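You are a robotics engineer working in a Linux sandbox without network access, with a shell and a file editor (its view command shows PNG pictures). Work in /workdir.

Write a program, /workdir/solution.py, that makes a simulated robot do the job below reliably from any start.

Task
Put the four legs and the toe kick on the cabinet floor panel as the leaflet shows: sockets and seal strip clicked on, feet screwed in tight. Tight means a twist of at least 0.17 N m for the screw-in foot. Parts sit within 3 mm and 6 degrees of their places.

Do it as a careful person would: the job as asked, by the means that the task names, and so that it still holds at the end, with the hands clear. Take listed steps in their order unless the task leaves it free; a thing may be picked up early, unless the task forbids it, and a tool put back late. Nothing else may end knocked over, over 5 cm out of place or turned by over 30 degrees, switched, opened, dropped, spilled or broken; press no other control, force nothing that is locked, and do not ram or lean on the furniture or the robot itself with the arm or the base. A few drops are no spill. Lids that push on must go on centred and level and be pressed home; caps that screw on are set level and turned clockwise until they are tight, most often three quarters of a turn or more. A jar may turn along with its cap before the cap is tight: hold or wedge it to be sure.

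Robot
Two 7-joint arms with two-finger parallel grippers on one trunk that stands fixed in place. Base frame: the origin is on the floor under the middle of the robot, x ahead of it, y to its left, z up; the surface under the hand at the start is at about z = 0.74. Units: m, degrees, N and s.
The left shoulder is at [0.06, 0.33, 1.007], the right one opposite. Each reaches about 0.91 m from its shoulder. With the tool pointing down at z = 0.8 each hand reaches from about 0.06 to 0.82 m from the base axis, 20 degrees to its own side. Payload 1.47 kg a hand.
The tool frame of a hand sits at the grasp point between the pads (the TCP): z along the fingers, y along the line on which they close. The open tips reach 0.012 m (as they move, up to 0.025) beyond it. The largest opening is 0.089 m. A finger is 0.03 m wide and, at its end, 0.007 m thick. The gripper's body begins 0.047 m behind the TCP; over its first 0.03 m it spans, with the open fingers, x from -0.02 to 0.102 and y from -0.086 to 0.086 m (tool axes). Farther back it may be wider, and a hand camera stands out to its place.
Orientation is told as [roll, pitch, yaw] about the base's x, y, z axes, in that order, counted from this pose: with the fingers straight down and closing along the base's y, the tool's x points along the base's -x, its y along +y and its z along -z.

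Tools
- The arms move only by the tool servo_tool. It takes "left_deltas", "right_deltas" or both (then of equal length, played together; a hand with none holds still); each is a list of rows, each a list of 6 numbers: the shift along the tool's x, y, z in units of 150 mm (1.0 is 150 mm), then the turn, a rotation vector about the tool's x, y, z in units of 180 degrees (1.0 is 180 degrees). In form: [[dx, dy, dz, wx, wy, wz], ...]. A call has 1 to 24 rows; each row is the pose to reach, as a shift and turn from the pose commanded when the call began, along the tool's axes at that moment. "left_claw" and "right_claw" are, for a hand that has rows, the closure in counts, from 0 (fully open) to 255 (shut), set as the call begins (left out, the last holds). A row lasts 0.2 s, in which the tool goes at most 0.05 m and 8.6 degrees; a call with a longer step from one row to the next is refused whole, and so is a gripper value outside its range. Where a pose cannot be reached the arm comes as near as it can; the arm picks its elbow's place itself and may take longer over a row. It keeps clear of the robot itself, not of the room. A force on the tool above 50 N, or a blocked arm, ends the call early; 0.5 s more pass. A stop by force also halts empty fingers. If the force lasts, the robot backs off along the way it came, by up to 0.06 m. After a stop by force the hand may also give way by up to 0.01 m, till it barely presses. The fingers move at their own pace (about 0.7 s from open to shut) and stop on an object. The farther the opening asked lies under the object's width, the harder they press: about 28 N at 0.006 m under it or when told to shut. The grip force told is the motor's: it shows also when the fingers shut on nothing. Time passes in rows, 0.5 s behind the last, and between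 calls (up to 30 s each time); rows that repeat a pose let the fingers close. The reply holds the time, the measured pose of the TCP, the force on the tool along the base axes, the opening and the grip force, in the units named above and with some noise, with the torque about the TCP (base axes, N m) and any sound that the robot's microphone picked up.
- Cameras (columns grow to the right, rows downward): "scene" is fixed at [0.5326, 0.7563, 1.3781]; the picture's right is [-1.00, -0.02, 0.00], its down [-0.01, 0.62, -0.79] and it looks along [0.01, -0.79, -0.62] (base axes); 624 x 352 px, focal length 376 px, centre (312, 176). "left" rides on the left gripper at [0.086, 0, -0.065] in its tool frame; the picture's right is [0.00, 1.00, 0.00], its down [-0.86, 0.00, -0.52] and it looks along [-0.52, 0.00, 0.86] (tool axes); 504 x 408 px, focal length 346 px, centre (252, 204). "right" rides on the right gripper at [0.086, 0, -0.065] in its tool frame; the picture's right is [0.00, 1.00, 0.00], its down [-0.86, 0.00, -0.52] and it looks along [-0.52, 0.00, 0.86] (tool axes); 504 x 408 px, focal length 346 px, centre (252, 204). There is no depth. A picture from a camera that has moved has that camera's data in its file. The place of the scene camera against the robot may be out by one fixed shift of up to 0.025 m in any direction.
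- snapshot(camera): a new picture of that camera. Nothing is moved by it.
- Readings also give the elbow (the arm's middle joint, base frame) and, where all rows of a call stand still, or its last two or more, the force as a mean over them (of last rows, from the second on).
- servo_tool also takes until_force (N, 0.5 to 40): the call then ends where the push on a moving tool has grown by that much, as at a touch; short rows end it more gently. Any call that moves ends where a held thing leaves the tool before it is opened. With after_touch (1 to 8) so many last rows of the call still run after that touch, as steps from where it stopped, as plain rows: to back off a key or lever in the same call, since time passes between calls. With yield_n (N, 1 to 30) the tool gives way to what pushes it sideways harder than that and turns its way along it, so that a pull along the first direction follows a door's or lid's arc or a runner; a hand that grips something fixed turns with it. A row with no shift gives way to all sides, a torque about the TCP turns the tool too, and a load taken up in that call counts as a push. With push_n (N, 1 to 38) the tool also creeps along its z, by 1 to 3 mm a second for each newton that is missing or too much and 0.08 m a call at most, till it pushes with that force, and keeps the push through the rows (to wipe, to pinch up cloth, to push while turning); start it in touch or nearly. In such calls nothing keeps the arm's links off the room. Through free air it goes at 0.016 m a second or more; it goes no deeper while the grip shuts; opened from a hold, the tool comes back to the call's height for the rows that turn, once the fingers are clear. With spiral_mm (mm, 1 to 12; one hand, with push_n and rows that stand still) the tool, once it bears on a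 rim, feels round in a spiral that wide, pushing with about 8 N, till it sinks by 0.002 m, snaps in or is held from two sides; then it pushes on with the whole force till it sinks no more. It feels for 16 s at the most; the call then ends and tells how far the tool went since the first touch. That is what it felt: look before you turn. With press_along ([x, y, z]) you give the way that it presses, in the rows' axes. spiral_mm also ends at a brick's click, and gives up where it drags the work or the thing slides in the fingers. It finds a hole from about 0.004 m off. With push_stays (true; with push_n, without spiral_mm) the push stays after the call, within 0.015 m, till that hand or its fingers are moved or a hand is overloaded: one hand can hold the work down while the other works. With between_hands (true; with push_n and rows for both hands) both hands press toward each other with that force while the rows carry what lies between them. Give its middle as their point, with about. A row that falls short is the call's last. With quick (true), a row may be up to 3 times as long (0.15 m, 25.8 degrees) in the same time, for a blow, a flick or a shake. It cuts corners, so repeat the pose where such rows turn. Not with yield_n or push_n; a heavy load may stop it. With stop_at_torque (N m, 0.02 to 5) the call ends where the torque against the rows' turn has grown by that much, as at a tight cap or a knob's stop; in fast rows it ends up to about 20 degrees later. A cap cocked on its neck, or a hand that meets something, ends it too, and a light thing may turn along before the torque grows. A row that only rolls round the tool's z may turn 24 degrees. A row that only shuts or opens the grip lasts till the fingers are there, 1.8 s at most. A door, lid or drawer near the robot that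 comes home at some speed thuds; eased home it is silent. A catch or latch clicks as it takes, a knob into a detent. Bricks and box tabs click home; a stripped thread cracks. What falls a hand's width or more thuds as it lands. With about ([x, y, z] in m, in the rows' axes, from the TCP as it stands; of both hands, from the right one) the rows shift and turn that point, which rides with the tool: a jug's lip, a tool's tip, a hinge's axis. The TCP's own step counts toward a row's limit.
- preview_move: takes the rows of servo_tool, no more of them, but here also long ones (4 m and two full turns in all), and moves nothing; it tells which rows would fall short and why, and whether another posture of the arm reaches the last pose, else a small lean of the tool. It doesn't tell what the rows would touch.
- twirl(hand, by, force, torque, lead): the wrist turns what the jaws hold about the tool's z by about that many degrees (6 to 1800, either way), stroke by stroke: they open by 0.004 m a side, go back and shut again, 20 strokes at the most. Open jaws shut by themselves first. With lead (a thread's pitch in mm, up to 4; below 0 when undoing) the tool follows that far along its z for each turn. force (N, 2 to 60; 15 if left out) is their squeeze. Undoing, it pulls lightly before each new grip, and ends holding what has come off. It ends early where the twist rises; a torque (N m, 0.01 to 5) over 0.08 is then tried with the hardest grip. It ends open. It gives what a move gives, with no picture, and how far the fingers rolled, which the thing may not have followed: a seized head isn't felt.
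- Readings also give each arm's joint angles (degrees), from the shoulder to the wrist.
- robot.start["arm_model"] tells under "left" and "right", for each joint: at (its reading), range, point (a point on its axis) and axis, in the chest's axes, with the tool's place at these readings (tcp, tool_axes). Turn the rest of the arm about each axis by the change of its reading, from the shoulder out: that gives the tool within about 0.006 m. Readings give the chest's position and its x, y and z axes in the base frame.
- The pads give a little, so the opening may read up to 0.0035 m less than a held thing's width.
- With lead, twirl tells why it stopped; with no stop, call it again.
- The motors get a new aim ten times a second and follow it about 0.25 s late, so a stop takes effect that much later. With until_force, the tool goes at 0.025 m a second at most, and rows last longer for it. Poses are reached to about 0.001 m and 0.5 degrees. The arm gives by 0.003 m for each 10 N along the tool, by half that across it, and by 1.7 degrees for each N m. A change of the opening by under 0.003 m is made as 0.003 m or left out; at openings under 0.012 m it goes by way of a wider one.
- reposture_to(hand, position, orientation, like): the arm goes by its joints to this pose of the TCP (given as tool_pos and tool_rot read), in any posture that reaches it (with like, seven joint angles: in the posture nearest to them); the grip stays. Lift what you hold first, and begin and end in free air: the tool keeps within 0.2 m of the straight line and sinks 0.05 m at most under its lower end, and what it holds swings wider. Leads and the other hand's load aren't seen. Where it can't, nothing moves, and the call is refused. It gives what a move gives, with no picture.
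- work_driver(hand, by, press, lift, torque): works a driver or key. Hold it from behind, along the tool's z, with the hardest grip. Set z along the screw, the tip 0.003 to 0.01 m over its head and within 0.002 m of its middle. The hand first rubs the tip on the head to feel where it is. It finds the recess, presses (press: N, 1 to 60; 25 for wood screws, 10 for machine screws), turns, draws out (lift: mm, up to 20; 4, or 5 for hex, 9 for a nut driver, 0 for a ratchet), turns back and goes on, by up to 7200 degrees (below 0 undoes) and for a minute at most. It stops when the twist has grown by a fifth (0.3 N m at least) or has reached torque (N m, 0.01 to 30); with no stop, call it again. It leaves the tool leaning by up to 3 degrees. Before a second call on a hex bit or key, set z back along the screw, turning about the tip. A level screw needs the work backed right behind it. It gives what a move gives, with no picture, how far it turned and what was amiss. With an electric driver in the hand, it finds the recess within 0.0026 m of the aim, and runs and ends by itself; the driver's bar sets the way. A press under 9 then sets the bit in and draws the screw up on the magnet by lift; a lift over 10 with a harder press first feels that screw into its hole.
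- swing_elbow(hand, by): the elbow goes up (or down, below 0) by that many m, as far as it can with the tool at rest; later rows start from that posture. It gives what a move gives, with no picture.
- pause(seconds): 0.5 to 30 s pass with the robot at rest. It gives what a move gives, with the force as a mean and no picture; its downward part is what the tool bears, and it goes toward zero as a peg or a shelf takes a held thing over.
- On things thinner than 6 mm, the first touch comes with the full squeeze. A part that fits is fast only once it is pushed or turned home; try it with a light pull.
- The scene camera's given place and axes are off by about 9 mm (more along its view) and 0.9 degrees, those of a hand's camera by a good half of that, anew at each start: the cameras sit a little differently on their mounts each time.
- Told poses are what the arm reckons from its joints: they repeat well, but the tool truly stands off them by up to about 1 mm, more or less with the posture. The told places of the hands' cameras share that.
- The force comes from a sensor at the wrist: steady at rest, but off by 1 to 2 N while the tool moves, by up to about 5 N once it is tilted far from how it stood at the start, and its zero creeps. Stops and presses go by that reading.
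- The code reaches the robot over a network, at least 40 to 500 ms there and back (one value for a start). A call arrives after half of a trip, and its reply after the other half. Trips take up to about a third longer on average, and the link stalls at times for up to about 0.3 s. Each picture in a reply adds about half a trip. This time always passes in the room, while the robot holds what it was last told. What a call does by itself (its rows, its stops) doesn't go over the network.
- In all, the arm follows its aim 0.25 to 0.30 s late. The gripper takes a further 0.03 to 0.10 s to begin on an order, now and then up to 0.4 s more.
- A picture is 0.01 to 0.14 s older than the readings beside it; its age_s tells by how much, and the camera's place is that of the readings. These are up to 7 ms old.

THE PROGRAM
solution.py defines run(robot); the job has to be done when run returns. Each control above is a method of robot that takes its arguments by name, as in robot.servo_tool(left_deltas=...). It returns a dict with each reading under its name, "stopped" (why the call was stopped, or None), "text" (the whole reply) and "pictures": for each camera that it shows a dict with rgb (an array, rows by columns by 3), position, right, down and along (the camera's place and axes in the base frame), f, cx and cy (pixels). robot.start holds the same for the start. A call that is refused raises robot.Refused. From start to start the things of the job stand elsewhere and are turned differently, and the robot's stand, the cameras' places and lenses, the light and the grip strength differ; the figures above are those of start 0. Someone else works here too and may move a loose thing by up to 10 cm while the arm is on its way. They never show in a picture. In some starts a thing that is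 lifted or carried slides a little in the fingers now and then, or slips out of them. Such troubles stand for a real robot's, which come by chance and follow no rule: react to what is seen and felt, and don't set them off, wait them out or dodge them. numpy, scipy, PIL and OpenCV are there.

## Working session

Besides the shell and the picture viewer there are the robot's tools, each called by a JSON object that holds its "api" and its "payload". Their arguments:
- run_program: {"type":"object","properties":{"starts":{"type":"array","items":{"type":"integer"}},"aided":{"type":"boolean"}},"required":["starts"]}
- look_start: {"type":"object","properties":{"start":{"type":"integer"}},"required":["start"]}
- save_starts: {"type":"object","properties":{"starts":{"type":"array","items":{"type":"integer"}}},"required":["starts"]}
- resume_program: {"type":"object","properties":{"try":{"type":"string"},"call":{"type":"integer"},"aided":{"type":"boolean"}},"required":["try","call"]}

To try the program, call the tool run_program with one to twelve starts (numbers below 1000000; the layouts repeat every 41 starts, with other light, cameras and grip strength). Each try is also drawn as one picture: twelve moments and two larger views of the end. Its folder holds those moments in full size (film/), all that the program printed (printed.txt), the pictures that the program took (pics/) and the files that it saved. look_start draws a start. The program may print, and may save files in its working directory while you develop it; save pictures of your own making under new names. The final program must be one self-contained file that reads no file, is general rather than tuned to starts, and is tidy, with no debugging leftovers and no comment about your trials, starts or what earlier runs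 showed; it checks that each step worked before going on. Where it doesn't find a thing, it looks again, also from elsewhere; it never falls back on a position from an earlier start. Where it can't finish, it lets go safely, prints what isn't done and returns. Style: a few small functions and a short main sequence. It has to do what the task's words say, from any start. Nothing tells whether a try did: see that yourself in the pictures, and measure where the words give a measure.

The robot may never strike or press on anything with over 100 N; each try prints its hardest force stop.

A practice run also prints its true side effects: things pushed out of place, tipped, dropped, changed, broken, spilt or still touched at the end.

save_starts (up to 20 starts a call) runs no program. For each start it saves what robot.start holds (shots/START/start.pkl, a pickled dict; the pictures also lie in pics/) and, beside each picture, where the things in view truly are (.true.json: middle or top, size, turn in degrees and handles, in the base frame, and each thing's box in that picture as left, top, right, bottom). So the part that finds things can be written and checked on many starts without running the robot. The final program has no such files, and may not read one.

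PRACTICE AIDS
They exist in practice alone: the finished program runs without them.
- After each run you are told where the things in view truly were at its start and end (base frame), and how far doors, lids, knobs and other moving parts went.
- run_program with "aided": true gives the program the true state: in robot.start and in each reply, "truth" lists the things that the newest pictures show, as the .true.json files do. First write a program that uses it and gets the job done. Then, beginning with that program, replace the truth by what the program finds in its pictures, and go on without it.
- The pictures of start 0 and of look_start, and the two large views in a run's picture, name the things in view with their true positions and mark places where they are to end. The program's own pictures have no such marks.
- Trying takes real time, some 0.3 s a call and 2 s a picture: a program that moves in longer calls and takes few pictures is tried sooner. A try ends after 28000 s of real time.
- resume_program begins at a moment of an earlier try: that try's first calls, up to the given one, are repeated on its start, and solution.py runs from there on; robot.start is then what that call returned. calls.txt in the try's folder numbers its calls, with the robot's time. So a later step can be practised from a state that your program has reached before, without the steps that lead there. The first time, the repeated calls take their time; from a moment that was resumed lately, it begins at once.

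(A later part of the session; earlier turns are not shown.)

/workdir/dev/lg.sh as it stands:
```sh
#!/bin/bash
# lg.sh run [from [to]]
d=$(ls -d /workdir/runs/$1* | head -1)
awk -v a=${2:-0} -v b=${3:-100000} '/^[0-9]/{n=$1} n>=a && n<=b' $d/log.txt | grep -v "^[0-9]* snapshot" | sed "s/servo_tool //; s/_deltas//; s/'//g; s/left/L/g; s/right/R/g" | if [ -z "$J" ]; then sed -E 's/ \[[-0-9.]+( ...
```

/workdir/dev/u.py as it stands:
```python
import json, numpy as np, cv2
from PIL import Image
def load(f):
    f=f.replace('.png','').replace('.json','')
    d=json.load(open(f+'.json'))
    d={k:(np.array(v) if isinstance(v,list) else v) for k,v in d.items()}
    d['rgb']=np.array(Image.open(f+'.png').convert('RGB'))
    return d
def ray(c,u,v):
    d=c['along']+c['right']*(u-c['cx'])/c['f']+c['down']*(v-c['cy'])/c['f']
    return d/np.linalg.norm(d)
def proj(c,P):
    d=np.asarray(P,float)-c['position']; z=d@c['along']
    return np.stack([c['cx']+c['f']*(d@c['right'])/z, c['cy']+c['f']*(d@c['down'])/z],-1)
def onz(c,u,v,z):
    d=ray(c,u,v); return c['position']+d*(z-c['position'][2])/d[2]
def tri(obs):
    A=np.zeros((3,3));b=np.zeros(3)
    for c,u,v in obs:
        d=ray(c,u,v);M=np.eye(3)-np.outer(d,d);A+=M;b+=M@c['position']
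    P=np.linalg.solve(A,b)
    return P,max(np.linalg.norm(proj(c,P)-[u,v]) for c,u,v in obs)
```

```bash
cd /workdir; W=230 dev/lg.sh 023_start8 118 128; echo ...; W=230 dev/lg.sh 023_start8 305 440 | grep -vE "pause|candidate" | cut -c1-200 | awk 'NR<=25 || /#/ || />>/' | head -90
```

```text
118 L_claw=0,L=11 t=230.8 | [0.6159,0.3522,1.0595] [0.2,15.2,-111.9] [0.6,-0.1,0.1] [0.02,0.08,0.03] 0.0888
119 pause seconds=0.5 t=232.0 | [0.616,0.3521,1.0596] [0.2,15.2,-112.0] [0.7,0.0,0.0] [0.0,0.09,0.02] 0.0888 | [0.3,-0.4783,1.0368] [0.1,-0.2,-180.0] [-0.2,0.0,0.0] [0.0,0.0,-0.01] 0.0888
# candidate socket [506.3 321.9 782.1 | 0.0 0.0 -86.2] 0.63 0.87
# candidate socket [598.3 327.9 782.2 | 0.0 0.0 -86.1] 0.58 0.81
# candidate socket [604.3 238.2 782.3 | 0.0 0.0 -86.0] 0.57 0.8
# candidate socket [610.4 55.3 783.5 | -0.0 0.0 -91.0] 0.31 0.35
# candidate socket [714.5 252.5 782.2 | 0.0 -0.0 -102.5] 0.31 0.23
# candidate socket [711.9 336.1 779.4 | -0.0 0.0 -101.6] 0.29 0.42
# candidate clip [712.8 335.7 774.6 | 0.0 0.0 -86.5] 0.58 0.74
# candidate clip [718.8 246.1 774.9 | -0.0 0.0 -86.8] 0.57 0.71
# candidate clip [504.7 321.8 777.5 | -0.0 0.0 100.4] 0.37 0.36
# candidate clip [596.9 328.0 777.7 | -0.0 -0.0 41.3] 0.33 0.33
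# candidate toe kick [612.6 410.3 842.6 | -0.0 0.0 -176.2] 0.6 0.75
# candidate toe kick [503.0 218.4 843.5 | -0.0 -0.0 88.7] 0.22 0.27
# candidate toe kick [644.7 185.0 846.7 | -0.0 0.0 174.2] 0.17 0.27
# candidate socket [615.0 54.0 785.8 | -0.0 -0.0 -90.3] 0.49 0.47
# candidate socket [605.0 239.3 785.3 | 0.0 -0.0 -84.7] 0.42 0.79
# candidate socket [719.9 246.9 784.7 | 0.0 0.0 -132.6] 0.27 0.31
# candidate socket [503.9 134.9 783.3 | -0.0 -0.0 -94.1] 0.24 0.13
# candidate socket [484.6 -112.3 783.1 | -0.0 0.0 -93.6] 0.24 0.12
# candidate socket [728.6 -130.7 783.4 | -0.0 0.0 -90.7] 0.24 0.15
# ===== socket L cost 1.2 [615.0 54.0 785.8 | -0.0 -0.0 -90.3] -> [-105.0 100.0 24.0 | 0.0 0.0 0.0] lean 7
121 L_claw=0,L=11 t=244.5 | [0.6011,0.0503,0.8918] [-0.1,6.9,-165.3] [0.4,-0.4,-0.1] [0.06,0.06,0.01] 0.0888
122 pause seconds=0.5 t=245.7 | [0.6011,0.0502,0.8927] [0.0,7.0,-165.2] [0.4,-0.5,0.3] [0.07,0.06,0.02] 0.0888 | [0.3001,-0.4782,1.0368] [0.1,-0.2,-180.0] [-0.1,-0.2,0.1] [0.02,0.0,0.0] 0.0888
# loose socket [2.0 1.3 -0.1 | -0.8 0.2 -2.0] 0.46
124 L_claw=77,L=4 t=247.7 | [0.615,0.0516,0.8195] [-0.6,6.1,-167.3] [0.1,-0.4,0.1] [0.07,0.0,0.02] 0.0622
125 until_force=6,L=6 t=249.7 | [0.6139,0.0508,0.7933] [-0.4,6.4,-167.4] [-0.1,-0.4,0.3] [0.07,-0.02,0.01] 0.0622
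126 L=1 t=250.8 | [0.6145,0.0521,0.7937] [-0.4,6.5,-167.3] [0.1,0.0,0.4] [0.0,0.02,0.01] 0.0622
127 L_claw=254,L=1 t=252.4 | [0.6143,0.0521,0.7938] [-0.4,6.4,-167.3] [0.2,0.0,0.3] [0.01,0.03,0.0] 0.0585
# TROUBLE the fingers shut to 0.059 m on the socket
128 L_claw=35,L=1 t=253.6 | [0.6143,0.0521,0.7938] [-0.4,6.4,-167.3] [0.1,-0.2,0.4] [0.03,0.02,0.01] 0.077
...
# stray socket 1.58 [548.6 246.9 790.6 | 1.8 -25.0 -88.1] 25
# ===== socket L cost 0.4 [548.6 246.9 790.6 | 1.8 -25.0 -88.1] -> [-105.0 -55.0 24.0 | 0.0 0.0 180.0] lean 0
306 R=13 t=618.5 | [0.2993,-0.4791,1.0371] [0.0,0.1,-179.8] [0.0,-0.1,-0.2] [0.02,0.01,0.01] 0.0888 >> stops so far: 1, the hardest at 50 N
307 reposture_to hand=R,position=[0.3, -0.479, 1.037],orientation=[0, 0, 180],like=[0, -30, 0, 130, 0, 70, 0] t=620.2 | [0.2999,-0.4786,1.0367] [0.0,0.0,179.9] [-0.1,-0.3,-0.4] [0.05,0.01,0.03] 0.0888
308 L_claw=0,L=17 t=624.3 | [0.5441,0.2937,0.8844] [-1.7,24.7,92.3] [-0.1,0.2,0.4] [0.01,-0.03,0.02] 0.0888 >> stops so far: 1, the hardest at 50 N
# loose socket [1.4 0.5 -2.1 | -1.8 0.5 -0.3] 0.72
311 L_claw=77,L=5 t=627.8 | [0.5492,0.2475,0.8307] [-0.2,24.4,91.2] [-0.4,0.2,0.6] [0.01,-0.07,0.04] 0.0614 >> stops so far: 1, the hardest at 50 N
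312 until_force=6,L=7 t=629.9 | [0.5485,0.2471,0.7958] [-0.2,24.4,91.2] [-0.2,0.1,0.9] [0.04,-0.04,0.02] 0.0614 >> stops so far: 1, the hardest at 50 N
313 L=1 t=630.9 | [0.5482,0.247,0.7957] [-0.2,24.4,91.7] [-0.2,0.1,0.9] [0.04,-0.04,0.02] 0.0614 >> stops so far: 1, the hardest at 50 N
314 L_claw=254,L=1 t=632.9 | [0.5487,0.2469,0.7962] [-0.3,24.3,91.6] [-0.5,-0.4,3.5] [0.1,-0.07,0.03] 0.0425 >> stops so far: 1, the hardest at 50 N
315 until_force=40,L=6 t=634.8 | [0.5483,0.2472,0.8203] [-0.3,24.3,91.7] [-0.3,0.0,0.5] [0.06,-0.04,0.02] 0.0425 >> stops so far: 1, the hardest at 50 N
316 L=24 t=640.4 | [0.5676,0.1319,0.9215] [-0.4,3.9,-123.4] [0.2,0.0,0.1] [-0.01,0.02,0.01] 0.0425 >> stops so far: 1, the hardest at 50 N
317 L=5 t=642.3 | [0.5714,0.1109,0.8869] [-0.1,0.0,-95.7] [0.1,0.2,0.1] [-0.03,0.01,0.01] 0.0425 >> stops so far: 1, the hardest at 50 N
# held socket in tool [0.6 -0.1 7.1 | 0.2 -1.0 -179.6] moved [1.5 -0.3 0.0 | -0.0 -0.8 -0.4] 0.61
# panel [613.6 0.5 756.1 | 0.0 -0.1 -95.8] 0.94
320 L=2 t=645.3 | [0.5703,0.11,0.8236] [-0.1,-1.1,-95.2] [0.1,0.4,0.4] [-0.06,-0.01,0.01] 0.0425 >> stops so far: 1, the hardest at 50 N
321 until_force=8,L=4 t=647.0 | [0.5699,0.1096,0.8046] [-0.2,-1.0,-95.3] [0.4,-0.2,0.1] [0.04,0.04,0.01] 0.0425 >> stops so far: 1, the hardest at 50 N
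322 L=1 t=647.9 | [0.569,0.1103,0.8014] [-0.2,-1.0,-95.7] [0.5,0.2,0.2] [-0.03,0.05,0.01] 0.0425 >> stops so far: 1, the hardest at 50 N
323 L=1 t=648.8 | [0.5695,0.1101,0.8003] [-0.2,-1.0,-95.7] [0.2,0.0,0.2] [0.01,0.02,0.01] 0.0425 >> stops so far: 1, the hardest at 50 N
324 until_force=3.0,L=6 t=650.7 | [0.5694,0.11,0.7965] [-0.2,-1.0,-95.2] [-0.3,0.0,0.6] [0.02,-0.04,0.02] 0.0425 >> stops so far: 1, the hardest at 50 N / row 6: TOUCH; cmd=line
# off [-0.1 0.2 9.5 | -0.0 0.0 0.2]
325 L=4 t=652.2 | [0.57,0.1099,0.7966] [0.0,-1.0,-95.2] [-1.2,0.6,6.9] [0.05,-0.07,0.02] 0.0425 >> stops so far: 1, the hardest at 50 N
# off [-0.2 -0.5 9.6 | -0.2 0.0 0.2]
326 L=2 t=653.4 | [0.5701,0.1099,0.7966] [0.0,-1.1,-95.2] [-2.1,0.2,9.2] [0.03,0.07,0.02] 0.0425 >> stops so far: 1, the hardest at 50 N
# off [-0.2 -0.6 9.6 | -0.2 0.1 0.2]
327 L=2 t=654.6 | [0.5701,0.1099,0.7966] [0.0,-1.0,-95.2] [0.7,0.8,6.0] [0.02,0.0,-0.01] 0.0425 >> stops so far: 1, the hardest at 50 N
328 stop_at_torque=0.2,L=6 t=656.5 | [0.5699,0.1101,0.7967] [0.2,-0.8,-93.5] [0.6,1.2,6.3] [0.01,0.06,-0.01] 0.0425 >> stops so far: 1, the hardest at 50 N
# off [0.1 -0.4 9.7 | -0.4 -0.2 1.9]
329 L=2 t=657.7 | [0.5699,0.1101,0.7966] [0.2,-0.9,-93.5] [0.0,1.2,7.8] [0.04,0.11,-0.01] 0.0425 >> stops so far: 1, the hardest at 50 N
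330 stop_at_torque=0.2,L=12 t=660.9 | [0.5695,0.1101,0.7966] [0.1,-1.2,-97.2] [0.7,-0.1,7.2] [0.02,0.1,0.01] 0.0425 >> stops so far: 1, the hardest at 50 N
# off [-0.0 0.0 9.6 | -0.3 0.2 -1.8]
331 L=3 t=662.3 | [0.5691,0.1102,0.8026] [0.0,-1.2,-97.3] [-0.1,0.1,0.0] [-0.02,-0.02,0.01] 0.0425 >> stops so far: 1, the hardest at 50 N
332 L=1 t=663.2 | [0.5695,0.1113,0.8023] [0.0,-1.2,-95.2] [-0.1,0.0,-0.1] [0.0,-0.03,0.01] 0.0425 >> stops so far: 1, the hardest at 50 N
333 L=1 t=664.1 | [0.5704,0.1125,0.8] [-0.4,-1.0,-95.3] [0.0,0.0,-0.2] [0.0,0.01,0.01] 0.0425 >> stops so far: 1, the hardest at 50 N
334 until_force=3.0,L=6 t=665.8 | [0.5703,0.1117,0.7965] [-0.4,-1.0,-95.3] [0.0,0.3,1.1] [-0.01,0.01,0.01] 0.0425 >> stops so far: 1, the hardest at 50 N / row 5: TOUCH; cmd=line
# off [-0.3 -0.5 9.5 | 0.2 0.0 0.1]
335 L=4 t=667.3 | [0.5706,0.1116,0.7964] [-0.1,-1.1,-95.2] [-1.3,0.6,7.0] [0.03,-0.08,0.03] 0.0425 >> stops so far: 1, the hardest at 50 N
# off [-0.4 -0.9 9.4 | -0.1 0.1 0.2]
336 L=2 t=668.5 | [0.5705,0.1117,0.7964] [0.0,-1.1,-95.3] [1.0,0.0,5.6] [-0.01,-0.07,0.0] 0.0425 >> stops so far: 1, the hardest at 50 N
# off [-0.3 -0.8 9.4 | -0.2 0.1 0.1]
337 L=2 t=669.7 | [0.5705,0.1117,0.7964] [0.0,-1.1,-95.3] [-2.3,0.8,11.0] [0.03,-0.04,0.02] 0.0425 >> stops so far: 1, the hardest at 50 N
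338 stop_at_torque=0.2,L=6 t=671.6 | [0.5705,0.1115,0.7965] [0.3,-1.3,-93.4] [0.5,-1.0,9.3] [0.0,0.1,0.03] 0.0425 >> stops so far: 1, the hardest at 50 N
# off [-0.5 -0.8 9.5 | -0.5 0.3 2.0]
339 L=2 t=672.8 | [0.5705,0.1114,0.7964] [0.1,-1.2,-93.4] [0.4,0.0,8.1] [0.04,0.12,0.02] 0.0425 >> stops so far: 1, the hardest at 50 N
340 stop_at_torque=0.2,L=12 t=676.0 | [0.5703,0.1112,0.7964] [0.1,-0.9,-97.2] [1.1,0.1,7.0] [0.0,0.05,0.0] 0.0425 >> stops so far: 1, the hardest at 50 N
# off [-0.8 -0.7 9.4 | -0.3 -0.1 -1.8]
341 L=3 t=677.3 | [0.5701,0.1106,0.8026] [0.0,-0.9,-97.2] [0.2,0.1,-0.1] [-0.02,0.01,0.01] 0.0425 >> stops so far: 1, the hardest at 50 N
342 L=1 t=678.2 | [0.5677,0.1121,0.8019] [0.0,-0.9,-95.4] [0.1,0.1,-0.3] [-0.01,0.0,0.01] 0.0425 >> stops so far: 1, the hardest at 50 N
343 L=1 t=679.2 | [0.5678,0.1106,0.7998] [0.0,-0.8,-95.4] [0.1,0.0,-0.1] [0.0,0.0,0.01] 0.0425 >> stops so far: 1, the hardest at 50 N
344 until_force=3.0,L=6 t=681.1 | [0.5682,0.1107,0.7965] [0.0,-0.8,-95.4] [0.3,-0.1,0.8] [0.06,0.03,0.01] 0.0425 >> stops so far: 1, the hardest at 50 N / row 6: TOUCH; cmd=line
# off [-0.5 -0.3 9.5 | -0.2 -0.2 0.0]
345 L=4 t=682.7 | [0.5687,0.1108,0.7965] [0.1,-0.9,-95.4] [-0.2,0.5,7.1] [0.08,0.19,0.0] 0.0425 >> stops so far: 1, the hardest at 50 N
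# off [-0.4 -0.8 9.5 | -0.3 -0.1 0.0]
346 L=2 t=683.8 | [0.5687,0.1109,0.7966] [0.1,-1.0,-95.4] [0.5,-0.2,8.6] [0.06,0.19,0.01] 0.0425 >> stops so far: 1, the hardest at 50 N
# off [-0.3 -0.8 9.6 | -0.3 0.0 0.0]
347 L=2 t=685.0 | [0.5686,0.1109,0.7966] [0.1,-0.9,-95.4] [1.7,-0.4,6.0] [0.06,0.07,0.0] 0.0425 >> stops so far: 1, the hardest at 50 N
348 stop_at_torque=0.2,L=6 t=687.0 | [0.5685,0.1109,0.7966] [0.0,-0.8,-93.4] [-0.6,0.4,7.5] [-0.05,-0.04,0.01] 0.0425 >> stops so far: 1, the hardest at 50 N
# off [-0.3 -0.6 9.6 | -0.2 -0.2 2.0]
349 L=2 t=688.2 | [0.5685,0.1109,0.7966] [0.0,-0.8,-93.4] [0.2,0.3,6.4] [-0.04,-0.07,0.01] 0.0425 >> stops so far: 1, the hardest at 50 N
350 stop_at_torque=0.2,L=12 t=691.4 | [0.5685,0.1114,0.7965] [0.0,-0.9,-97.0] [-0.8,0.4,7.9] [0.04,-0.08,0.02] 0.0425 >> stops so far: 1, the hardest at 50 N
# off [0.2 -0.6 9.5 | -0.2 -0.1 -1.6]
351 L=3 t=692.8 | [0.5681,0.1114,0.8026] [-0.2,-0.8,-97.0] [0.0,0.2,-0.2] [-0.04,-0.01,0.01] 0.0425 >> stops so far: 1, the hardest at 50 N
352 L=1 t=693.7 | [0.5676,0.1097,0.8026] [-0.2,-0.8,-95.5] [0.0,0.4,0.2] [-0.06,-0.02,0.01] 0.0425 >> stops so far: 1, the hardest at 50 N
353 L=1 t=694.7 | [0.5677,0.1098,0.7996] [-0.3,-0.8,-95.5] [-0.2,0.3,-0.5] [-0.05,-0.03,0.02] 0.0425 >> stops so far: 1, the hardest at 50 N
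354 until_force=3.0,L=6 t=696.4 | [0.5682,0.1093,0.7966] [-0.2,-0.9,-95.6] [0.2,0.3,0.7] [-0.06,0.0,0.01] 0.0425 >> stops so far: 1, the hardest at 50 N / row 5: TOUCH; cmd=line
# off [0.1 -0.5 9.6 | -0.0 -0.1 -0.2]
355 L=4 t=698.0 | [0.5685,0.1091,0.7965] [0.1,-1.3,-95.4] [-1.4,0.9,7.4] [0.02,0.0,0.02] 0.0425 >> stops so far: 1, the hardest at 50 N
# off [-0.1 -0.8 9.5 | -0.3 0.3 0.0]
356 L=2 t=699.3 | [0.5685,0.1091,0.7965] [0.1,-1.4,-95.5] [0.7,0.1,7.4] [0.03,0.08,0.01] 0.0425 >> stops so far: 1, the hardest at 50 N
# off [-0.1 -0.8 9.5 | -0.3 0.4 -0.1]
357 L=2 t=700.5 | [0.5685,0.1091,0.7965] [0.1,-1.4,-95.5] [1.2,-0.2,7.0] [0.03,0.09,0.01] 0.0425 >> stops so far: 1, the hardest at 50 N
358 stop_at_torque=0.2,L=6 t=702.4 | [0.5686,0.1088,0.7965] [0.0,-1.2,-93.4] [0.0,0.3,7.9] [0.01,-0.04,0.01] 0.0425 >> stops so far: 1, the hardest at 50 N
# off [-0.4 -0.9 9.5 | -0.2 0.2 2.0]
359 L=2 t=703.6 | [0.5686,0.1086,0.7964] [0.1,-1.2,-93.4] [1.2,0.0,7.0] [0.0,0.06,0.01] 0.0425 >> stops so far: 1, the hardest at 50 N
360 stop_at_torque=0.2,L=12 t=706.8 | [0.5683,0.1085,0.7964] [0.2,-1.2,-97.0] [-0.5,0.3,8.0] [-0.02,0.13,0.02] 0.0425 >> stops so far: 1, the hardest at 50 N
# off [-0.7 -0.7 9.4 | -0.4 0.2 -1.6]
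361 L=3 t=708.2 | [0.5683,0.1085,0.8023] [0.0,-1.1,-97.0] [-0.1,0.1,-0.3] [-0.02,-0.03,0.0] 0.0425 >> stops so far: 1, the hardest at 50 N
362 L=1 t=709.2 | [0.5694,0.1078,0.8021] [0.0,-1.3,-95.3] [0.0,0.1,0.3] [0.0,-0.01,0.01] 0.0425 >> stops so far: 1, the hardest at 50 N
363 L=1 t=710.2 | [0.5689,0.1079,0.7998] [0.0,-1.3,-95.3] [0.4,0.0,0.2] [0.01,0.05,0.01] 0.0425 >> stops so far: 1, the hardest at 50 N
364 until_force=3.0,L=6 t=712.0 | [0.5695,0.1082,0.7964] [0.0,-1.3,-95.3] [0.3,0.6,0.2] [-0.09,0.01,0.01] 0.0425 >> stops so far: 1, the hardest at 50 N / row 5: TOUCH; cmd=line
# off [0.1 -0.1 9.4 | -0.2 0.3 0.1]
365 L=4 t=713.5 | [0.5704,0.108,0.7964] [0.1,-1.4,-95.3] [-0.5,0.9,7.9] [0.0,0.13,0.01] 0.0425 >> stops so far: 1, the hardest at 50 N
# off [-0.1 -1.1 9.4 | -0.3 0.4 0.1]
366 L=2 t=714.7 | [0.5705,0.1076,0.7964] [0.1,-0.9,-95.3] [1.0,-0.1,7.5] [-0.07,0.11,0.02] 0.0425 >> stops so far: 1, the hardest at 50 N
# off [-0.4 -1.2 9.4 | -0.3 -0.1 0.1]
367 L=2 t=715.9 | [0.5705,0.1077,0.7964] [0.0,-0.9,-95.3] [-0.7,0.2,8.6] [-0.03,-0.07,0.02] 0.0425 >> stops so far: 1, the hardest at 50 N
368 stop_at_torque=0.2,L=6 t=717.9 | [0.5706,0.1077,0.7964] [0.0,-1.0,-93.5] [-0.8,0.3,8.7] [-0.03,-0.04,0.01] 0.0425 >> stops so far: 1, the hardest at 50 N
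# off [-0.3 -1.3 9.4 | -0.2 0.0 1.9]
369 L=2 t=719.0 | [0.5701,0.1078,0.7964] [0.1,-1.0,-93.5] [0.1,0.1,8.9] [-0.01,0.06,0.01] 0.0425 >> stops so far: 1, the hardest at 50 N
370 stop_at_torque=0.2,L=12 t=722.1 | [0.5697,0.1077,0.7964] [0.0,-1.0,-97.0] [-0.4,0.7,8.1] [-0.04,-0.04,0.02] 0.0425 >> stops so far: 1, the hardest at 50 N
```

```bash
cd /workdir; sed -i 's/| grep -v "^\[0-9\]\* snapshot" |/| grep -v "^[0-9]* snapshot" | grep -vE "^[0-9]* pause|candidate" | sed -E "s\/stops so far: [0-9]+, the hardest at [0-9]+ N\/\/; s\/>> *$\/\/" |/' dev/lg.sh; cat dev/lg.sh; grep -n "stops so far" runs/023_start8/log.txt | head -1 | cut -c1-30;  W=200 dev/lg.sh 023_start8 200 235 | tail -32; echo ...; W=200 dev/lg.sh 023_start8 384 395; echo; W=200 dev/lg.sh 023_start8 426 436
```

```text
#!/bin/bash
# lg.sh run [from [to]]
d=$(ls -d /workdir/runs/$1* | head -1)
awk -v a=${2:-0} -v b=${3:-100000} '/^[0-9]/{n=$1} n>=a && n<=b' $d/log.txt | grep -v "^[0-9]* snapshot" | grep -vE "^[0-9]* pause|candidate" | sed -E "s/stops so far: [0-9]+, the hardest at [0-9]+ N//; s/>> *$//" | sed "s/servo_tool //; s/_deltas//; s/'//g; s/left/L/g; s/right/R/g" | if [ -z "$J" ]; then sed -E 's/ \[[-0-9.]+(,[-0-9.]+){6}\]//g'; else cat; fi | cut -c1-${W:-330}
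425:257 servo_tool left_deltas
# held socket in tool [-1.6 -0.7 8.1 | 3.9 -3.5 -42.2] moved [1.8 -1.3 2.6 | 1.0 1.5 -2.8] 0.5
# panel [613.4 2.5 756.1 | 0.0 0.0 -95.7] 0.99
212 L=2 t=430.4 | [0.7243,0.0966,0.825] [0.4,5.3,-137.9] [0.0,0.1,0.2] [-0.01,0.01,0.01] 0.044
213 until_force=8,L=4 t=432.0 | [0.7243,0.0973,0.8062] [0.4,5.3,-138.0] [0.2,-0.1,0.1] [0.02,0.01,0.01] 0.044
214 L=1 t=433.0 | [0.7243,0.0971,0.8037] [0.4,5.3,-137.4] [0.2,-0.1,-0.1] [0.03,0.03,0.02] 0.044
215 L=1 t=433.9 | [0.7242,0.0973,0.8012] [0.3,5.3,-137.5] [0.3,0.0,0.0] [0.01,0.03,0.01] 0.044
216 until_force=3.0,L=6 t=435.8 | [0.7237,0.0969,0.7971] [0.6,4.9,-137.9] [0.2,0.5,0.5] [0.0,0.07,0.01] 0.044 >> row 6: TOUCH; cmd=line
# off [0.4 -0.6 8.7 | -0.1 -0.3 -0.2]
217 L=4 t=437.3 | [0.7246,0.0962,0.7974] [0.5,5.0,-137.8] [-3.5,1.4,6.1] [0.14,0.28,0.08] 0.044
# off [1.0 0.3 9.0 | -0.1 -0.1 -0.0]
218 L=3 t=438.7 | [0.7235,0.097,0.7969] [0.9,4.9,-137.7] [-1.2,0.1,5.3] [0.01,0.14,0.12] 0.044
# off [0.4 -0.8 8.5 | 0.1 -0.5 0.0]
219 L=2 t=439.8 | [0.7233,0.0971,0.7968] [1.2,5.1,-137.5] [-0.5,0.5,6.1] [0.05,0.1,0.08] 0.044
220 stop_at_torque=0.2,L=6 t=441.8 | [0.7238,0.0975,0.7948] [1.0,5.0,-135.6] [0.3,0.4,5.3] [0.04,0.03,-0.09] 0.044
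# off [-0.1 -0.5 6.4 | 0.2 -0.5 2.1]
221 L=3 t=443.2 | [0.7233,0.0974,0.7942] [1.3,5.2,-135.6] [0.8,0.0,7.6] [0.05,-0.04,-0.07] 0.044
222 L=3 t=444.5 | [0.7234,0.0976,0.7924] [1.3,5.2,-135.7] [-0.3,0.4,9.8] [0.09,0.03,-0.12] 0.044
223 L=3 t=445.9 | [0.7232,0.0977,0.7921] [1.6,5.4,-135.8] [1.2,-0.3,11.4] [0.05,-0.02,-0.05] 0.044
224 L=3 t=447.2 | [0.7231,0.0978,0.7912] [1.5,5.4,-135.8] [-1.0,1.0,15.8] [0.05,0.1,-0.06] 0.044
225 L=3 t=448.6 | [0.723,0.0978,0.7907] [1.7,5.5,-135.7] [-2.0,1.3,19.8] [0.08,0.12,-0.07] 0.044
226 L=3 t=449.9 | [0.7227,0.0975,0.7907] [2.1,5.8,-135.8] [0.0,0.4,22.7] [0.05,0.07,-0.06] 0.044
227 L=3 t=451.3 | [0.723,0.0975,0.7877] [1.9,5.7,-135.8] [1.6,-0.2,22.4] [0.12,0.18,-0.04] 0.044 >> heard: snap
# off [-0.0 -1.2 -0.7 | 1.4 -0.5 1.8] F 22
228 L=5 t=453.0 | [0.723,0.0976,0.7877] [1.8,5.5,-135.8] [1.1,1.6,0.9] [0.19,0.0,-0.02] 0.044
229 L_claw=77,L=1 t=454.2 | [0.7225,0.0964,0.7877] [1.8,5.5,-135.8] [-0.1,-0.3,0.3] [0.04,-0.02,0.01] 0.0622
230 L=3 t=455.6 | [0.7225,0.0978,0.8126] [1.8,5.5,-135.8] [0.1,-0.1,0.5] [0.03,0.01,0.0] 0.0622
231 L_claw=0,L=5 t=457.4 | [0.7166,0.0922,0.8883] [0.8,5.1,-137.6] [0.4,-0.3,0.4] [0.04,0.06,0.01] 0.0888
# panel [613.6 2.1 756.7 | 0.0 -0.1 -95.7] 0.92
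# check socket [0.1 -1.0 -0.4 | 1.3 -0.5 0.2] 0.85
# STATE 233
# ===== socket L cost 3.8 [604.4 238.0 782.4 | 0.0 0.0 -86.0] -> [105.0 100.0 24.0 | 0.0 0.0 0.0] lean 21
234 L_claw=0,L=13 t=462.7 | [0.5676,0.2561,0.8842] [-0.1,21.2,153.9] [0.1,-0.3,0.4] [0.04,0.01,0.01] 0.0888
...
384 until_force=3.0,L=6 t=742.6 | [0.5721,0.1107,0.7965] [0.1,-1.0,-95.4] [-0.5,0.9,1.2] [-0.09,-0.01,0.01] 0.0425 >>  / row 5: TOUCH; cmd=line
# off [-0.1 -0.8 9.5 | -0.3 0.0 0.0]
385 L=4 t=744.1 | [0.572,0.1107,0.7965] [0.0,-0.9,-95.4] [-1.3,0.8,7.3] [-0.04,-0.07,0.02] 0.0425 
# off [-0.1 -0.6 9.5 | -0.2 -0.1 0.0]
386 L=2 t=745.3 | [0.5718,0.1107,0.7965] [0.0,-1.0,-95.4] [-0.6,0.5,6.9] [-0.05,-0.1,0.02] 0.0425 
# off [-0.2 -0.5 9.5 | -0.2 0.0 0.0]
387 L=2 t=746.4 | [0.5717,0.1108,0.7965] [0.0,-1.0,-95.4] [-0.6,0.4,8.5] [-0.04,0.01,0.01] 0.0425 
388 stop_at_torque=0.2,L=6 t=748.4 | [0.5718,0.1107,0.7965] [0.1,-0.9,-93.4] [0.2,0.6,8.2] [-0.07,-0.04,0.01] 0.0425 
# off [-0.2 -0.4 9.5 | -0.3 -0.1 2.0]
389 L=2 t=749.6 | [0.5718,0.1106,0.7965] [0.1,-1.0,-93.4] [1.3,0.1,7.3] [-0.04,0.07,0.01] 0.0425 
390 stop_at_torque=0.2,L=12 t=752.8 | [0.5717,0.1107,0.7965] [0.2,-0.9,-97.0] [0.3,0.3,8.1] [-0.01,0.13,0.01] 0.0425 
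# off [-0.2 -0.4 9.5 | -0.4 -0.1 -1.6]
391 L=3 t=754.2 | [0.5716,0.1104,0.8026] [0.0,-0.8,-97.1] [0.0,0.1,0.1] [-0.02,0.0,0.01] 0.0425 
392 L=16 t=756.6 | [0.5721,0.1113,0.9159] [0.1,-1.0,-143.1] [-0.3,0.5,0.5] [-0.06,-0.06,0.01] 0.0 >> heard: thud /  / row 10: the held thing L the tool; cmd=meas
# TROUBLE the socket slipped out of the fingers
393 L_claw=203,L=1 t=758.0 | [0.5721,0.1109,0.916] [0.1,-1.0,-143.2] [0.1,0.2,0.5] [-0.03,0.01,0.01] 0.0181 
394 L=5 t=759.7 | [0.5721,0.1119,0.9562] [0.1,-1.0,-143.1] [0.0,0.4,0.4] [-0.06,-0.02,0.02] 0.0181 
395 L_claw=0,L=23 t=765.7 | [0.6013,0.0114,1.0622] [-0.1,24.8,78.5] [-0.3,0.6,0.6] [-0.05,-0.06,0.04] 0.0888 

426 L_claw=0,L=14 t=834.5 | [0.5692,0.112,0.8958] [0.3,-0.2,-159.9] [0.2,0.1,0.6] [-0.01,0.02,0.01] 0.0888 
# loose socket [-0.5 3.5 0.3 | 0.4 0.3 -0.8] 0.82
429 L_claw=77,L=4 t=837.6 | [0.5719,0.1113,0.8228] [0.3,0.5,-160.4] [0.1,-0.2,0.8] [0.04,-0.01,0.01] 0.0614 
430 until_force=6,L=6 t=839.6 | [0.5713,0.111,0.795] [0.3,0.4,-160.4] [0.0,0.0,0.5] [0.0,-0.01,0.01] 0.0614 
431 L=1 t=840.5 | [0.5714,0.111,0.7954] [0.3,0.4,-160.4] [0.3,0.0,0.5] [0.0,0.03,0.01] 0.0614 
432 L_claw=254,L=1 t=842.2 | [0.572,0.1109,0.7968] [0.0,0.2,-160.4] [-0.7,0.8,4.8] [-0.07,0.0,0.01] 0.0425 
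433 until_force=40,L=6 t=844.2 | [0.5713,0.1114,0.8201] [0.0,0.2,-160.4] [0.3,0.1,0.1] [-0.02,0.03,0.01] 0.0425 
434 L=23 t=846.5 | [0.5652,0.0555,0.9176] [0.0,0.3,161.0] [0.1,0.0,1.0] [0.0,-0.02,0.01] 0.0 >> heard: thud /  / row 9: the held thing L the tool; cmd=meas
# TROUBLE the socket slipped out of the fingers
435 L_claw=203,L=1 t=847.7 | [0.5653,0.0558,0.9174] [0.0,0.3,161.1] [-0.1,0.3,0.9] [-0.03,-0.02,0.02] 0.0181 >> heard: thud, thud / 
436 L=5 t=849.5 | [0.5645,0.0556,0.9572] [0.0,0.3,161.1] [0.2,0.1,0.1] [-0.02,0.02,0.02] 0.0181 
```

```bash
cd /workdir; awk '/^[0-9]/{n=$1} /^#/{print n, $0}' runs/023_start19/log.txt | awk '$1>=458 && $1<=730' | grep -E "candidate foot|=====|loose|held|TROUBLE|check" | cut -c1-150 | head -60; grep -n "stops so far" runs/023_start19/log.txt | head -1 | cut -c1-250; W=200 dev/lg.sh 023_start8 250 258
```

```text
460 # TROUBLE the foot was let go for practice
491 # candidate foot [614.6 -207.6 790.9 | 0.0 0.0 15.7] 0.58 0.61
491 # candidate foot [692.6 -207.8 790.4 | -0.0 0.0 15.7] 0.58 0.66
491 # candidate foot [535.5 -207.9 790.2 | 0.0 -0.0 15.9] 0.55 0.55
491 # candidate foot [474.0 -203.3 793.0 | -0.0 0.0 18.7] 0.51 0.53
491 # candidate foot [529.3 -1.7 790.4 | 0.0 -0.0 10.6] 0.28 0.28
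491 # candidate foot [680.0 -4.0 791.4 | -0.0 -0.0 19.5] 0.26 0.28
491 # ===== foot left cost 1.8 [474.0 -203.3 793.0 | -0.0 0.0 18.7] -> [105.0 100.0 117.0 | 0.0 0.0 90.0] lean 7
496 # loose foot [0.3 1.0 0.1 | 0.0 -0.0 -0.7] 0.32
504 # held-wide 0.23 0.23 [-0.0 0.0 0.0 | -0.0 0.0 0.0]
504 # held-wide 0.23 0.27 [1.0 -0.6 0.2 | 3.6 6.0 -0.3]
504 # held foot in tool [0.1 -1.2 -0.2 | -3.6 6.1 149.6] moved [0.1 1.3 0.8 | 0.0 -0.0 -0.1] 0.23
504 # TROUBLE the foot is not seen between the fingers
537 # candidate foot [614.7 -207.7 790.4 | -0.0 0.0 14.0] 0.58 0.62
537 # candidate foot [692.7 -207.5 790.2 | 0.0 -0.0 15.8] 0.57 0.67
537 # candidate foot [535.5 -207.9 789.9 | -0.0 -0.0 16.1] 0.55 0.57
537 # candidate foot [473.8 -202.5 791.8 | 0.0 0.0 18.7] 0.51 0.55
537 # candidate foot [528.5 -2.0 790.2 | 0.0 0.0 9.7] 0.28 0.32
537 # candidate foot [680.2 -3.3 791.2 | -0.0 0.0 18.1] 0.26 0.27
537 # ===== foot left cost 1.8 [473.8 -202.5 791.8 | 0.0 0.0 18.7] -> [105.0 100.0 117.0 | 0.0 0.0 60.0] lean 7
542 # loose foot [1.2 0.8 0.1 | 0.0 0.0 0.2] 0.4
550 # held-wide 0.18 0.18 [0.0 0.0 0.0 | 0.0 -0.0 -0.0]
550 # held-wide 0.18 0.29 [0.3 0.7 -0.6 | 0.5 14.0 -4.3]
550 # held foot in tool [-1.0 -0.0 0.7 | 0.0 6.9 174.7] moved [-1.2 0.0 -0.2 | -0.6 0.0 5.4] 0.18
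550 # TROUBLE the foot is not seen between the fingers
583 # candidate foot [614.7 -207.5 790.6 | 0.0 0.0 16.8] 0.58 0.61
583 # candidate foot [692.7 -207.6 790.6 | -0.0 -0.0 15.8] 0.58 0.66
583 # candidate foot [535.5 -207.8 790.1 | -0.0 -0.0 15.4] 0.55 0.55
583 # candidate foot [474.0 -202.3 792.1 | 0.0 0.0 19.6] 0.51 0.51
583 # candidate foot [529.2 -1.6 790.6 | 0.0 0.0 9.5] 0.27 0.3
583 # candidate foot [680.2 -3.7 791.2 | -0.0 -0.0 18.2] 0.26 0.25
583 # ===== foot left cost 1.9 [474.0 -202.3 792.1 | 0.0 0.0 19.6] -> [105.0 100.0 117.0 | 0.0 0.0 120.0] lean 7
588 # loose foot [0.2 0.7 0.1 | 0.0 0.0 -0.2] 0.33
596 # held-wide 0.15 0.17 [-1.0 2.3 -4.8 | -0.4 0.7 6.6]
596 # held-wide 0.15 0.22 [1.5 -2.4 -5.5 | 12.2 6.9 -0.1]
596 # held foot in tool [0.4 0.0 1.0 | -6.2 3.6 121.8] moved [-0.0 0.0 -0.2 | 0.1 -0.2 -1.8] 0.15
596 # TROUBLE the foot is not seen between the fingers
629 # candidate foot [614.4 -207.6 791.1 | 0.0 0.0 15.3] 0.58 0.63
629 # candidate foot [692.3 -207.7 791.0 | 0.0 -0.0 15.8] 0.58 0.65
629 # candidate foot [535.4 -208.1 790.6 | -0.0 -0.0 15.8] 0.55 0.56
629 # candidate foot [473.3 -200.7 791.5 | 0.0 0.0 10.9] 0.51 0.51
629 # candidate foot [529.1 -1.8 790.6 | 0.0 -0.0 10.2] 0.27 0.31
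629 # candidate foot [679.9 -3.7 791.2 | -0.0 -0.0 18.3] 0.25 0.28
629 # ===== foot right cost 2.0 [614.4 -207.6 791.1 | 0.0 0.0 15.3] -> [105.0 100.0 117.0 | 0.0 0.0 150.0] lean 7
632 # loose foot [-0.2 0.2 -0.4 | -0.0 -0.0 -0.2] 0.61
640 # held-wide 0.58 0.59 [0.7 -0.8 1.9 | 0.2 0.2 -0.3]
640 # held-wide 0.58 0.33 [0.2 -0.5 0.2 | 4.8 5.1 1.3]
640 # held foot in tool [0.0 0.4 1.5 | -5.1 5.0 134.4] moved [-1.3 0.7 -1.6 | -0.0 0.0 0.2] 0.58
652 # check foot [0.5 0.1 0.0 | -0.0 -0.0 -0.1] 0.79
720 # check foot [-0.9 0.3 -0.5 | 0.1 -0.0 9.8] 0.8
720 # ===== foot left cost 0.3 [473.3 -200.7 791.5 | 0.0 0.0 10.9] -> [-105.0 -55.0 117.0 | 0.0 0.0 -30.0] lean 0
723 # loose foot [1.1 -0.1 -0.0 | -0.0 0.0 -0.3] 0.17
723 # TROUBLE the foot is not where it was
144:102 servo_tool left_deltas=3 t=175.7 | [0.6814,0.0087,0.7883] [-0.8,8.9,137.4] [0.2,-0.6,0.4] [0.18,0.02,0.05] 0.0439 [47.3,55.9,-31.6,72.0,34.8,52.2,-33.0] >> heard: snap / stops so far: 1, the hardest at 50 N / row 3: the force on the tool pass
250 L=4 t=486.4 | [0.7022,-0.1106,0.7981] [0.2,20.9,144.9] [1.0,-0.6,3.6] [0.02,-0.11,-0.01] 0.0425
# off [-0.3 0.5 6.5 | 0.1 -0.0 0.2]
251 L=3 t=487.7 | [0.7024,-0.1108,0.7977] [0.2,20.9,144.9] [-0.8,0.7,6.9] [0.07,-0.03,-0.01] 0.0425
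252 L=3 t=489.1 | [0.7018,-0.11,0.7954] [0.3,21.4,144.9] [1.8,-1.4,7.4] [-0.04,-0.14,-0.06] 0.0425
253 L=3 t=490.4 | [0.7018,-0.11,0.7951] [0.2,21.4,144.9] [-0.2,0.8,11.5] [0.03,-0.06,-0.07] 0.0425
254 L=3 t=491.7 | [0.7017,-0.11,0.7944] [0.3,21.7,144.9] [-0.1,-0.1,13.8] [0.02,-0.05,-0.07] 0.0425
255 L=3 t=493.2 | [0.7014,-0.1098,0.7939] [0.1,22.1,144.6] [-0.3,-0.5,16.3] [0.05,-0.05,0.13] 0.0425
256 L=3 t=494.6 | [0.7016,-0.1096,0.7935] [0.5,22.0,144.9] [-1.6,0.9,19.3] [0.08,-0.01,0.02] 0.0425
257 L=3 t=496.1 | [0.7014,-0.1097,0.7905] [0.5,22.3,144.9] [0.1,-0.6,1.5] [-0.03,-0.03,0.03] 0.0425 >> heard: snap /  / row 3: the force on the tool passed its limit at 50 N (the readings are from aft
# off [-0.9 -0.2 -0.9 | 1.1 -0.9 0.0] F 2
258 L=1 t=497.1 | [0.7014,-0.1097,0.7905] [0.5,22.3,144.9] [0.4,-1.0,0.7] [0.24,0.0,0.07] 0.0425 
```

```bash
cd /workdir; cat dev/tile.py dev/rv.py dev/v.py; ls runs/023_start19/ | head -20; ls runs/023_start19/pics | head -5
```

```text
import sys, numpy as np
from PIL import Image, ImageDraw
# usage: tile.py cols scale [r] files...
cols=int(sys.argv[1]); sc=float(sys.argv[2]); fs=sys.argv[3:]
rot=False
if fs[0]=='r': rot=True; fs=fs[1:]
ims=[]
for f in fs:
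    im=Image.open(f).convert('RGB')
    if rot: im=im.rotate(180)
    im=im.resize((int(im.width*sc),int(im.height*sc)),Image.BICUBIC)
    ImageDraw.Draw(im).text((4,4),f.split('/')[-1],fill=(255,255,0))
    ims.append(im)
W=max(i.width for i in ims);H=max(i.height for i in ims)
rows=(len(ims)+cols-1)//cols
M=Image.new('RGB',(W*cols,H*rows))
for k,im in enumerate(ims): M.paste(im,((k%cols)*W,(k//cols)*H))
M.save('/workdir/dev/m.png')
exec(open('/workdir/dev/v.py').read())
import os,re
def state(run,n=None):
    fs=sorted(glob.glob(f'/workdir/runs/{run}/state_*.pkl'),key=lambda f:int(re.findall(r'(\d+)\.pkl',f)[0]))
    fs=[f for f in fs if n is None or int(re.findall(r'(\d+)\.pkl',f)[0])<=n]
    return pickle.load(open(fs[-1],'rb'))
def view_at(run,n,w=0.0888):
    calls=[int(l.split()[0]) for l in open(f'/workdir/runs/{run}/log.txt') if re.match(r'\d+ snapshot',l)]
    pics=sorted([f for f in glob.glob(f'/workdir/runs/{run}/pics/*.png') if not os.path.basename(f).startswith('000')],key=lambda f:int(os.path.basename(f).split('_')[0]))
    f=pics[calls.index(n)]; st=state(run,n); v=V(f,w,st['mounts']['right' in f]); v.white=st['whites']['right' in f]; return v
import sys,json,pickle,glob,time; sys.path.insert(0,'/workdir/dev')
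from PIL import Image, ImageDraw
import u
class LOG:
    note=staticmethod(print); draw=staticmethod(lambda *a: None)
for f in sorted(glob.glob('/workdir/src/[a-y]_*.py')): exec(compile(open(f).read(),f,'exec'))
np.set_printoptions(precision=4,suppress=True,linewidth=200)
M0={'left':twist(np.array([4.783,-1.135,3.95])/1000,np.radians([0.173,-0.024,-0.098])),'right':twist(np.array([-1.217,2.272,5.897])/1000,np.radians([0.245,0.04,0.152]))}
NOM=np.eye(4);NOM[:3,:3]=np.array([[0,-0.8565,-0.5162],[1,0,0],[0,-0.5162,0.8565]]);NOM[:3,3]=[0.0868,0,-0.0655]
def V(f,w=0.0888,mount=None):
    p=u.load(f if f.startswith('/') else '/workdir/runs/'+f); side='left' if 'left' in f else 'right'
    v=View(p,M0[side] if mount is None else mount); v.tool=v.told@inv(NOM); v.blockers=fingers(v.tool,w); return v
def show(v,things,others=(),box=None,sc=3,gamma=0.6,blk=False,txt=''):
    im=(255*(v.rgb/255)**gamma).astype(np.uint8)
    e=np.vstack([t.edges(v.eye) for t in things]); e=e[v.shows(e[:,:3],(*things,*others))]
    px=v.project(e[:,:3])
    if blk: px=np.vstack([px]+[v.project(t.edges(v.eye)[:,:3]) for t in v.blockers])
    if box is None:
        c=(px.max(0)+px.min(0))/2 if len(px) else np.array([252,204]); h=max(np.ptp(px,axis=0).max()/2+12,30) if len(px) else 200
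    else: c,h=np.array(box[:2]),box[2]
    S=480; k=S/(2*h)
    A=np.array([[k,0,S/2-k*c[0]],[0,k,S/2-k*c[1]]])
    out=cv2.warpAffine(im,A,(S,S),flags=cv2.INTER_CUBIC)
    for p in px@A[:,:2].T+A[:,2]:
        if abs(p).max()<2000: cv2.circle(out,(int(round(p[0]*8)),int(round(p[1]*8))),9,(255,0,0),-1,cv2.LINE_AA,3)
    cv2.putText(out,txt,(3,14),0,0.45,(255,255,0),1,cv2.LINE_AA)
    return out
def save(ims,cols=4,scale=1):
    ims=list(ims)
    while len(ims)%cols: ims.append(ims[0]*0)
    M=np.vstack([np.hstack(ims[i:i+cols]) for i in range(0,len(ims),cols)])
    if scale!=1: M=cv2.resize(M,None,fx=scale,fy=scale,interpolation=cv2.INTER_AREA)
    Image.fromarray(M).save('/workdir/dev/m.png')
def desc(T):
    e=Rotation.from_matrix(T[:3,:3]).as_euler('xyz',degrees=True)
    return '[%.4f %.4f %.4f | %.1f %.1f %.2f]'%(*T[:3,3],*e)
calls.txt
film
film.png
fit_0079_001_loose.jpg
fit_0087_002_held.jpg
fit_0087_003_panel.jpg
fit_0108_004_panel.jpg
fit_0108_005_check.jpg
fit_0111_006_loose.jpg
fit_0119_007_held.jpg
fit_0119_008_panel.jpg
fit_0136_009_panel.jpg
fit_0136_010_check.jpg
fit_0140_011_loose.jpg
fit_0149_012_held.jpg
fit_0149_013_panel.jpg
fit_0166_014_panel.jpg
fit_0166_015_check.jpg
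fit_0170_016_loose.jpg
fit_0178_017_held.jpg
000_left.json
000_left.png
000_right.json
000_right.png
000_scene.json
```

```bash
cd /workdir; W=190 dev/lg.sh 023_start16 814 838 | head -42; W=190 dev/lg.sh 023_start21 501 508
```

```text
# stray foot 0.67 [369.3 -284.5 780.8 | 1.7 9.1 4.0] 9
# ===== handover foot R cost 3.5 [597.3 -65.4 738.0 | -178.2 -1.0 12.1] [4.5 -7.8 -51.4 | -0.0 32.0 120.0] [-0.0 -0.0 -1.2 | -180.0 0.0 -150.0]
815 R=14 t=1822.8 | [0.2995,-0.4788,1.0364] [0.0,0.0,-180.0] [1.1,0.3,-1.3] [-0.04,0.15,0.0] 0.089
816 reposture_to hand=R,position=[0.3, -0.478, 1.037],orientation=[0, 0, 180],like=[0, -30, 0, 130, 0, 70, 0] t=1824.6 | [0.2998,-0.4783,1.0368] [0.0,0.0,-180.0] [1.1,-0.3,-1.0] [0.05,0.14,0
817 L_claw=0,L=20 t=1829.8 | [0.6132,-0.0124,0.8762] [0.0,30.2,71.9] [-0.2,0.8,-0.6] [-0.12,0.02,0.06] 0.089
# loose foot [2.5 -0.4 -0.5 | -1.0 -0.5 -0.7] 0.5
820 L_claw=62,L=6 t=1834.1 | [0.6005,-0.0573,0.8148] [0.0,31.1,72.7] [0.4,0.8,-0.4] [-0.11,0.09,0.01] 0.0669
821 until_force=6,L=5 t=1836.1 | [0.6014,-0.0576,0.7905] [0.0,31.1,72.7] [-0.1,0.7,-0.2] [-0.1,0.03,0.05] 0.0669
822 L=1 t=1837.3 | [0.6012,-0.0574,0.7901] [0.0,31.1,72.7] [-0.1,0.7,-0.4] [-0.1,0.03,0.05] 0.0669
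823 L_claw=254,L=1 t=1838.9 | [0.602,-0.0571,0.7917] [-0.2,31.0,72.6] [0.1,1.5,2.4] [-0.07,-0.04,0.04] 0.0208
824 until_force=40,L=6 t=1841.1 | [0.6014,-0.0563,0.8151] [0.0,31.0,72.7] [-0.2,0.7,-0.9] [-0.12,0.03,0.05] 0.0208
825 L=24 t=1846.9 | [0.5,0.1483,1.0253] [0.0,8.7,-154.4] [-1.0,1.0,-0.7] [-0.15,-0.13,-0.04] 0.0208
826 L=9 t=1849.6 | [0.4598,0.2314,1.0598] [0.1,0.0,-101.2] [-0.5,1.1,-0.7] [-0.15,-0.05,0.0] 0.0208
827 R_claw=62,R=7 t=1852.8 | [0.4596,-0.2319,1.0601] [0.0,0.2,-169.0] [0.9,-0.5,-0.8] [0.08,0.13,0.01] 0.0675
828 L=10 t=1855.9 | [0.5007,0.0264,1.0372] [44.7,-68.4,-132.5] [-1.0,1.1,-0.4] [-0.03,0.03,0.18] 0.0208
829 R=10 t=1859.7 | [0.4922,-0.1218,1.0695] [-73.9,14.9,-179.8] [1.4,-0.7,-0.8] [0.15,0.02,0.23] 0.0675
830 R=4 t=1861.4 | [0.497,-0.0634,1.0541] [-73.9,14.9,-179.8] [1.4,-0.9,-0.7] [0.15,0.02,0.22] 0.0675
831 until_force=5,R=8 t=1864.0 | [0.4988,-0.0253,1.0432] [-73.9,14.9,-179.8] [1.0,-0.7,-0.7] [0.13,0.01,0.17] 0.0675
832 R_claw=254,R=1 t=1866.1 | [0.4991,-0.0262,1.0425] [-73.7,14.8,-179.9] [1.9,-2.4,-0.4] [0.15,-0.02,0.31] 0.0496
833 L_claw=143,L=1 t=1867.5 | [0.5006,0.0263,1.037] [44.7,-68.4,-132.6] [-0.8,1.1,-0.2] [-0.05,0.05,0.15] 0.0397
834 R=9 t=1870.4 | [0.4939,-0.1025,1.0654] [-73.8,14.9,-179.5] [1.4,-0.5,-0.9] [0.12,0.03,0.23] 0.0496
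835 L=10 t=1874.2 | [0.4592,0.2308,1.0603] [0.1,-0.1,-101.7] [-0.4,0.8,-0.3] [-0.1,-0.04,0.0] 0.0397
836 L=10 t=1877.9 | [0.2996,0.4787,1.0372] [-0.1,0.1,-179.8] [-0.2,0.9,-0.3] [-0.11,-0.01,0.0] 0.0397
837 reposture_to hand=L,position=[0.3, 0.479, 1.037],orientation=[0, 0, 180],like=[0, -30, 0, 130, 0, 70, 0] t=1880.1 | [0.3005,0.4785,1.0368] [0.0,-0.2,-179.9] [-0.4,0.9,-0.3] [-0.13,-0.04,
838 R=10 t=1883.0 | [0.4605,-0.2314,1.0599] [0.0,0.0,-168.7] [1.3,0.2,-1.2] [-0.02,0.18,0.0] 0.0496
# stray tube 1.43 [728.2 -285.0 774.8 | 91.5 11.4 45.2] 92
# ===== handover tube L cost 5.7 [728.2 -285.0 774.8 | 91.5 11.4 45.2] [-4.8 13.1 -58.6 | 0.0 -58.5 110.0] [-0.0 0.0 -7.6 | 180.0 0.0 180.0]
502 L=13 t=943.5 | [0.2998,0.4776,1.0365] [0.0,-0.2,179.8] [-0.1,-0.2,-1.3] [0.03,-0.05,-0.01] 0.0888
503 reposture_to hand=L,position=[0.3, 0.479, 1.037],orientation=[0, 0, 180],like=[0, -30, 0, 130, 0, 70, 0] t=945.2 | [0.2998,0.4788,1.0373] [0.0,0.0,179.9] [-0.2,0.0,-1.1] [0.01,-0.05,0.0]
504 R_claw=0,R=14 t=948.8 | [0.6413,-0.2176,0.8779] [-10.2,29.7,129.5] [-1.6,0.2,-0.2] [-0.04,-0.23,0.05] 0.0888
# loose tube [-1.0 1.2 -0.5 | 0.6 -0.2 -0.7] 0.67
507 R_claw=105,R=5 t=952.2 | [0.6818,-0.2489,0.8269] [-9.4,29.2,129.6] [-1.5,0.3,-0.5] [-0.06,-0.23,0.05] 0.0528
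508 until_force=6,R=7 t=954.3 | [0.6861,-0.2435,0.8051] [-9.1,29.3,129.9] [-1.5,0.4,-0.5] [-0.07,-0.23,0.04] 0.0528 >> row 7: TOUCH; cmd=line
# TROUBLE the fingers met something on the way down to the tube
```

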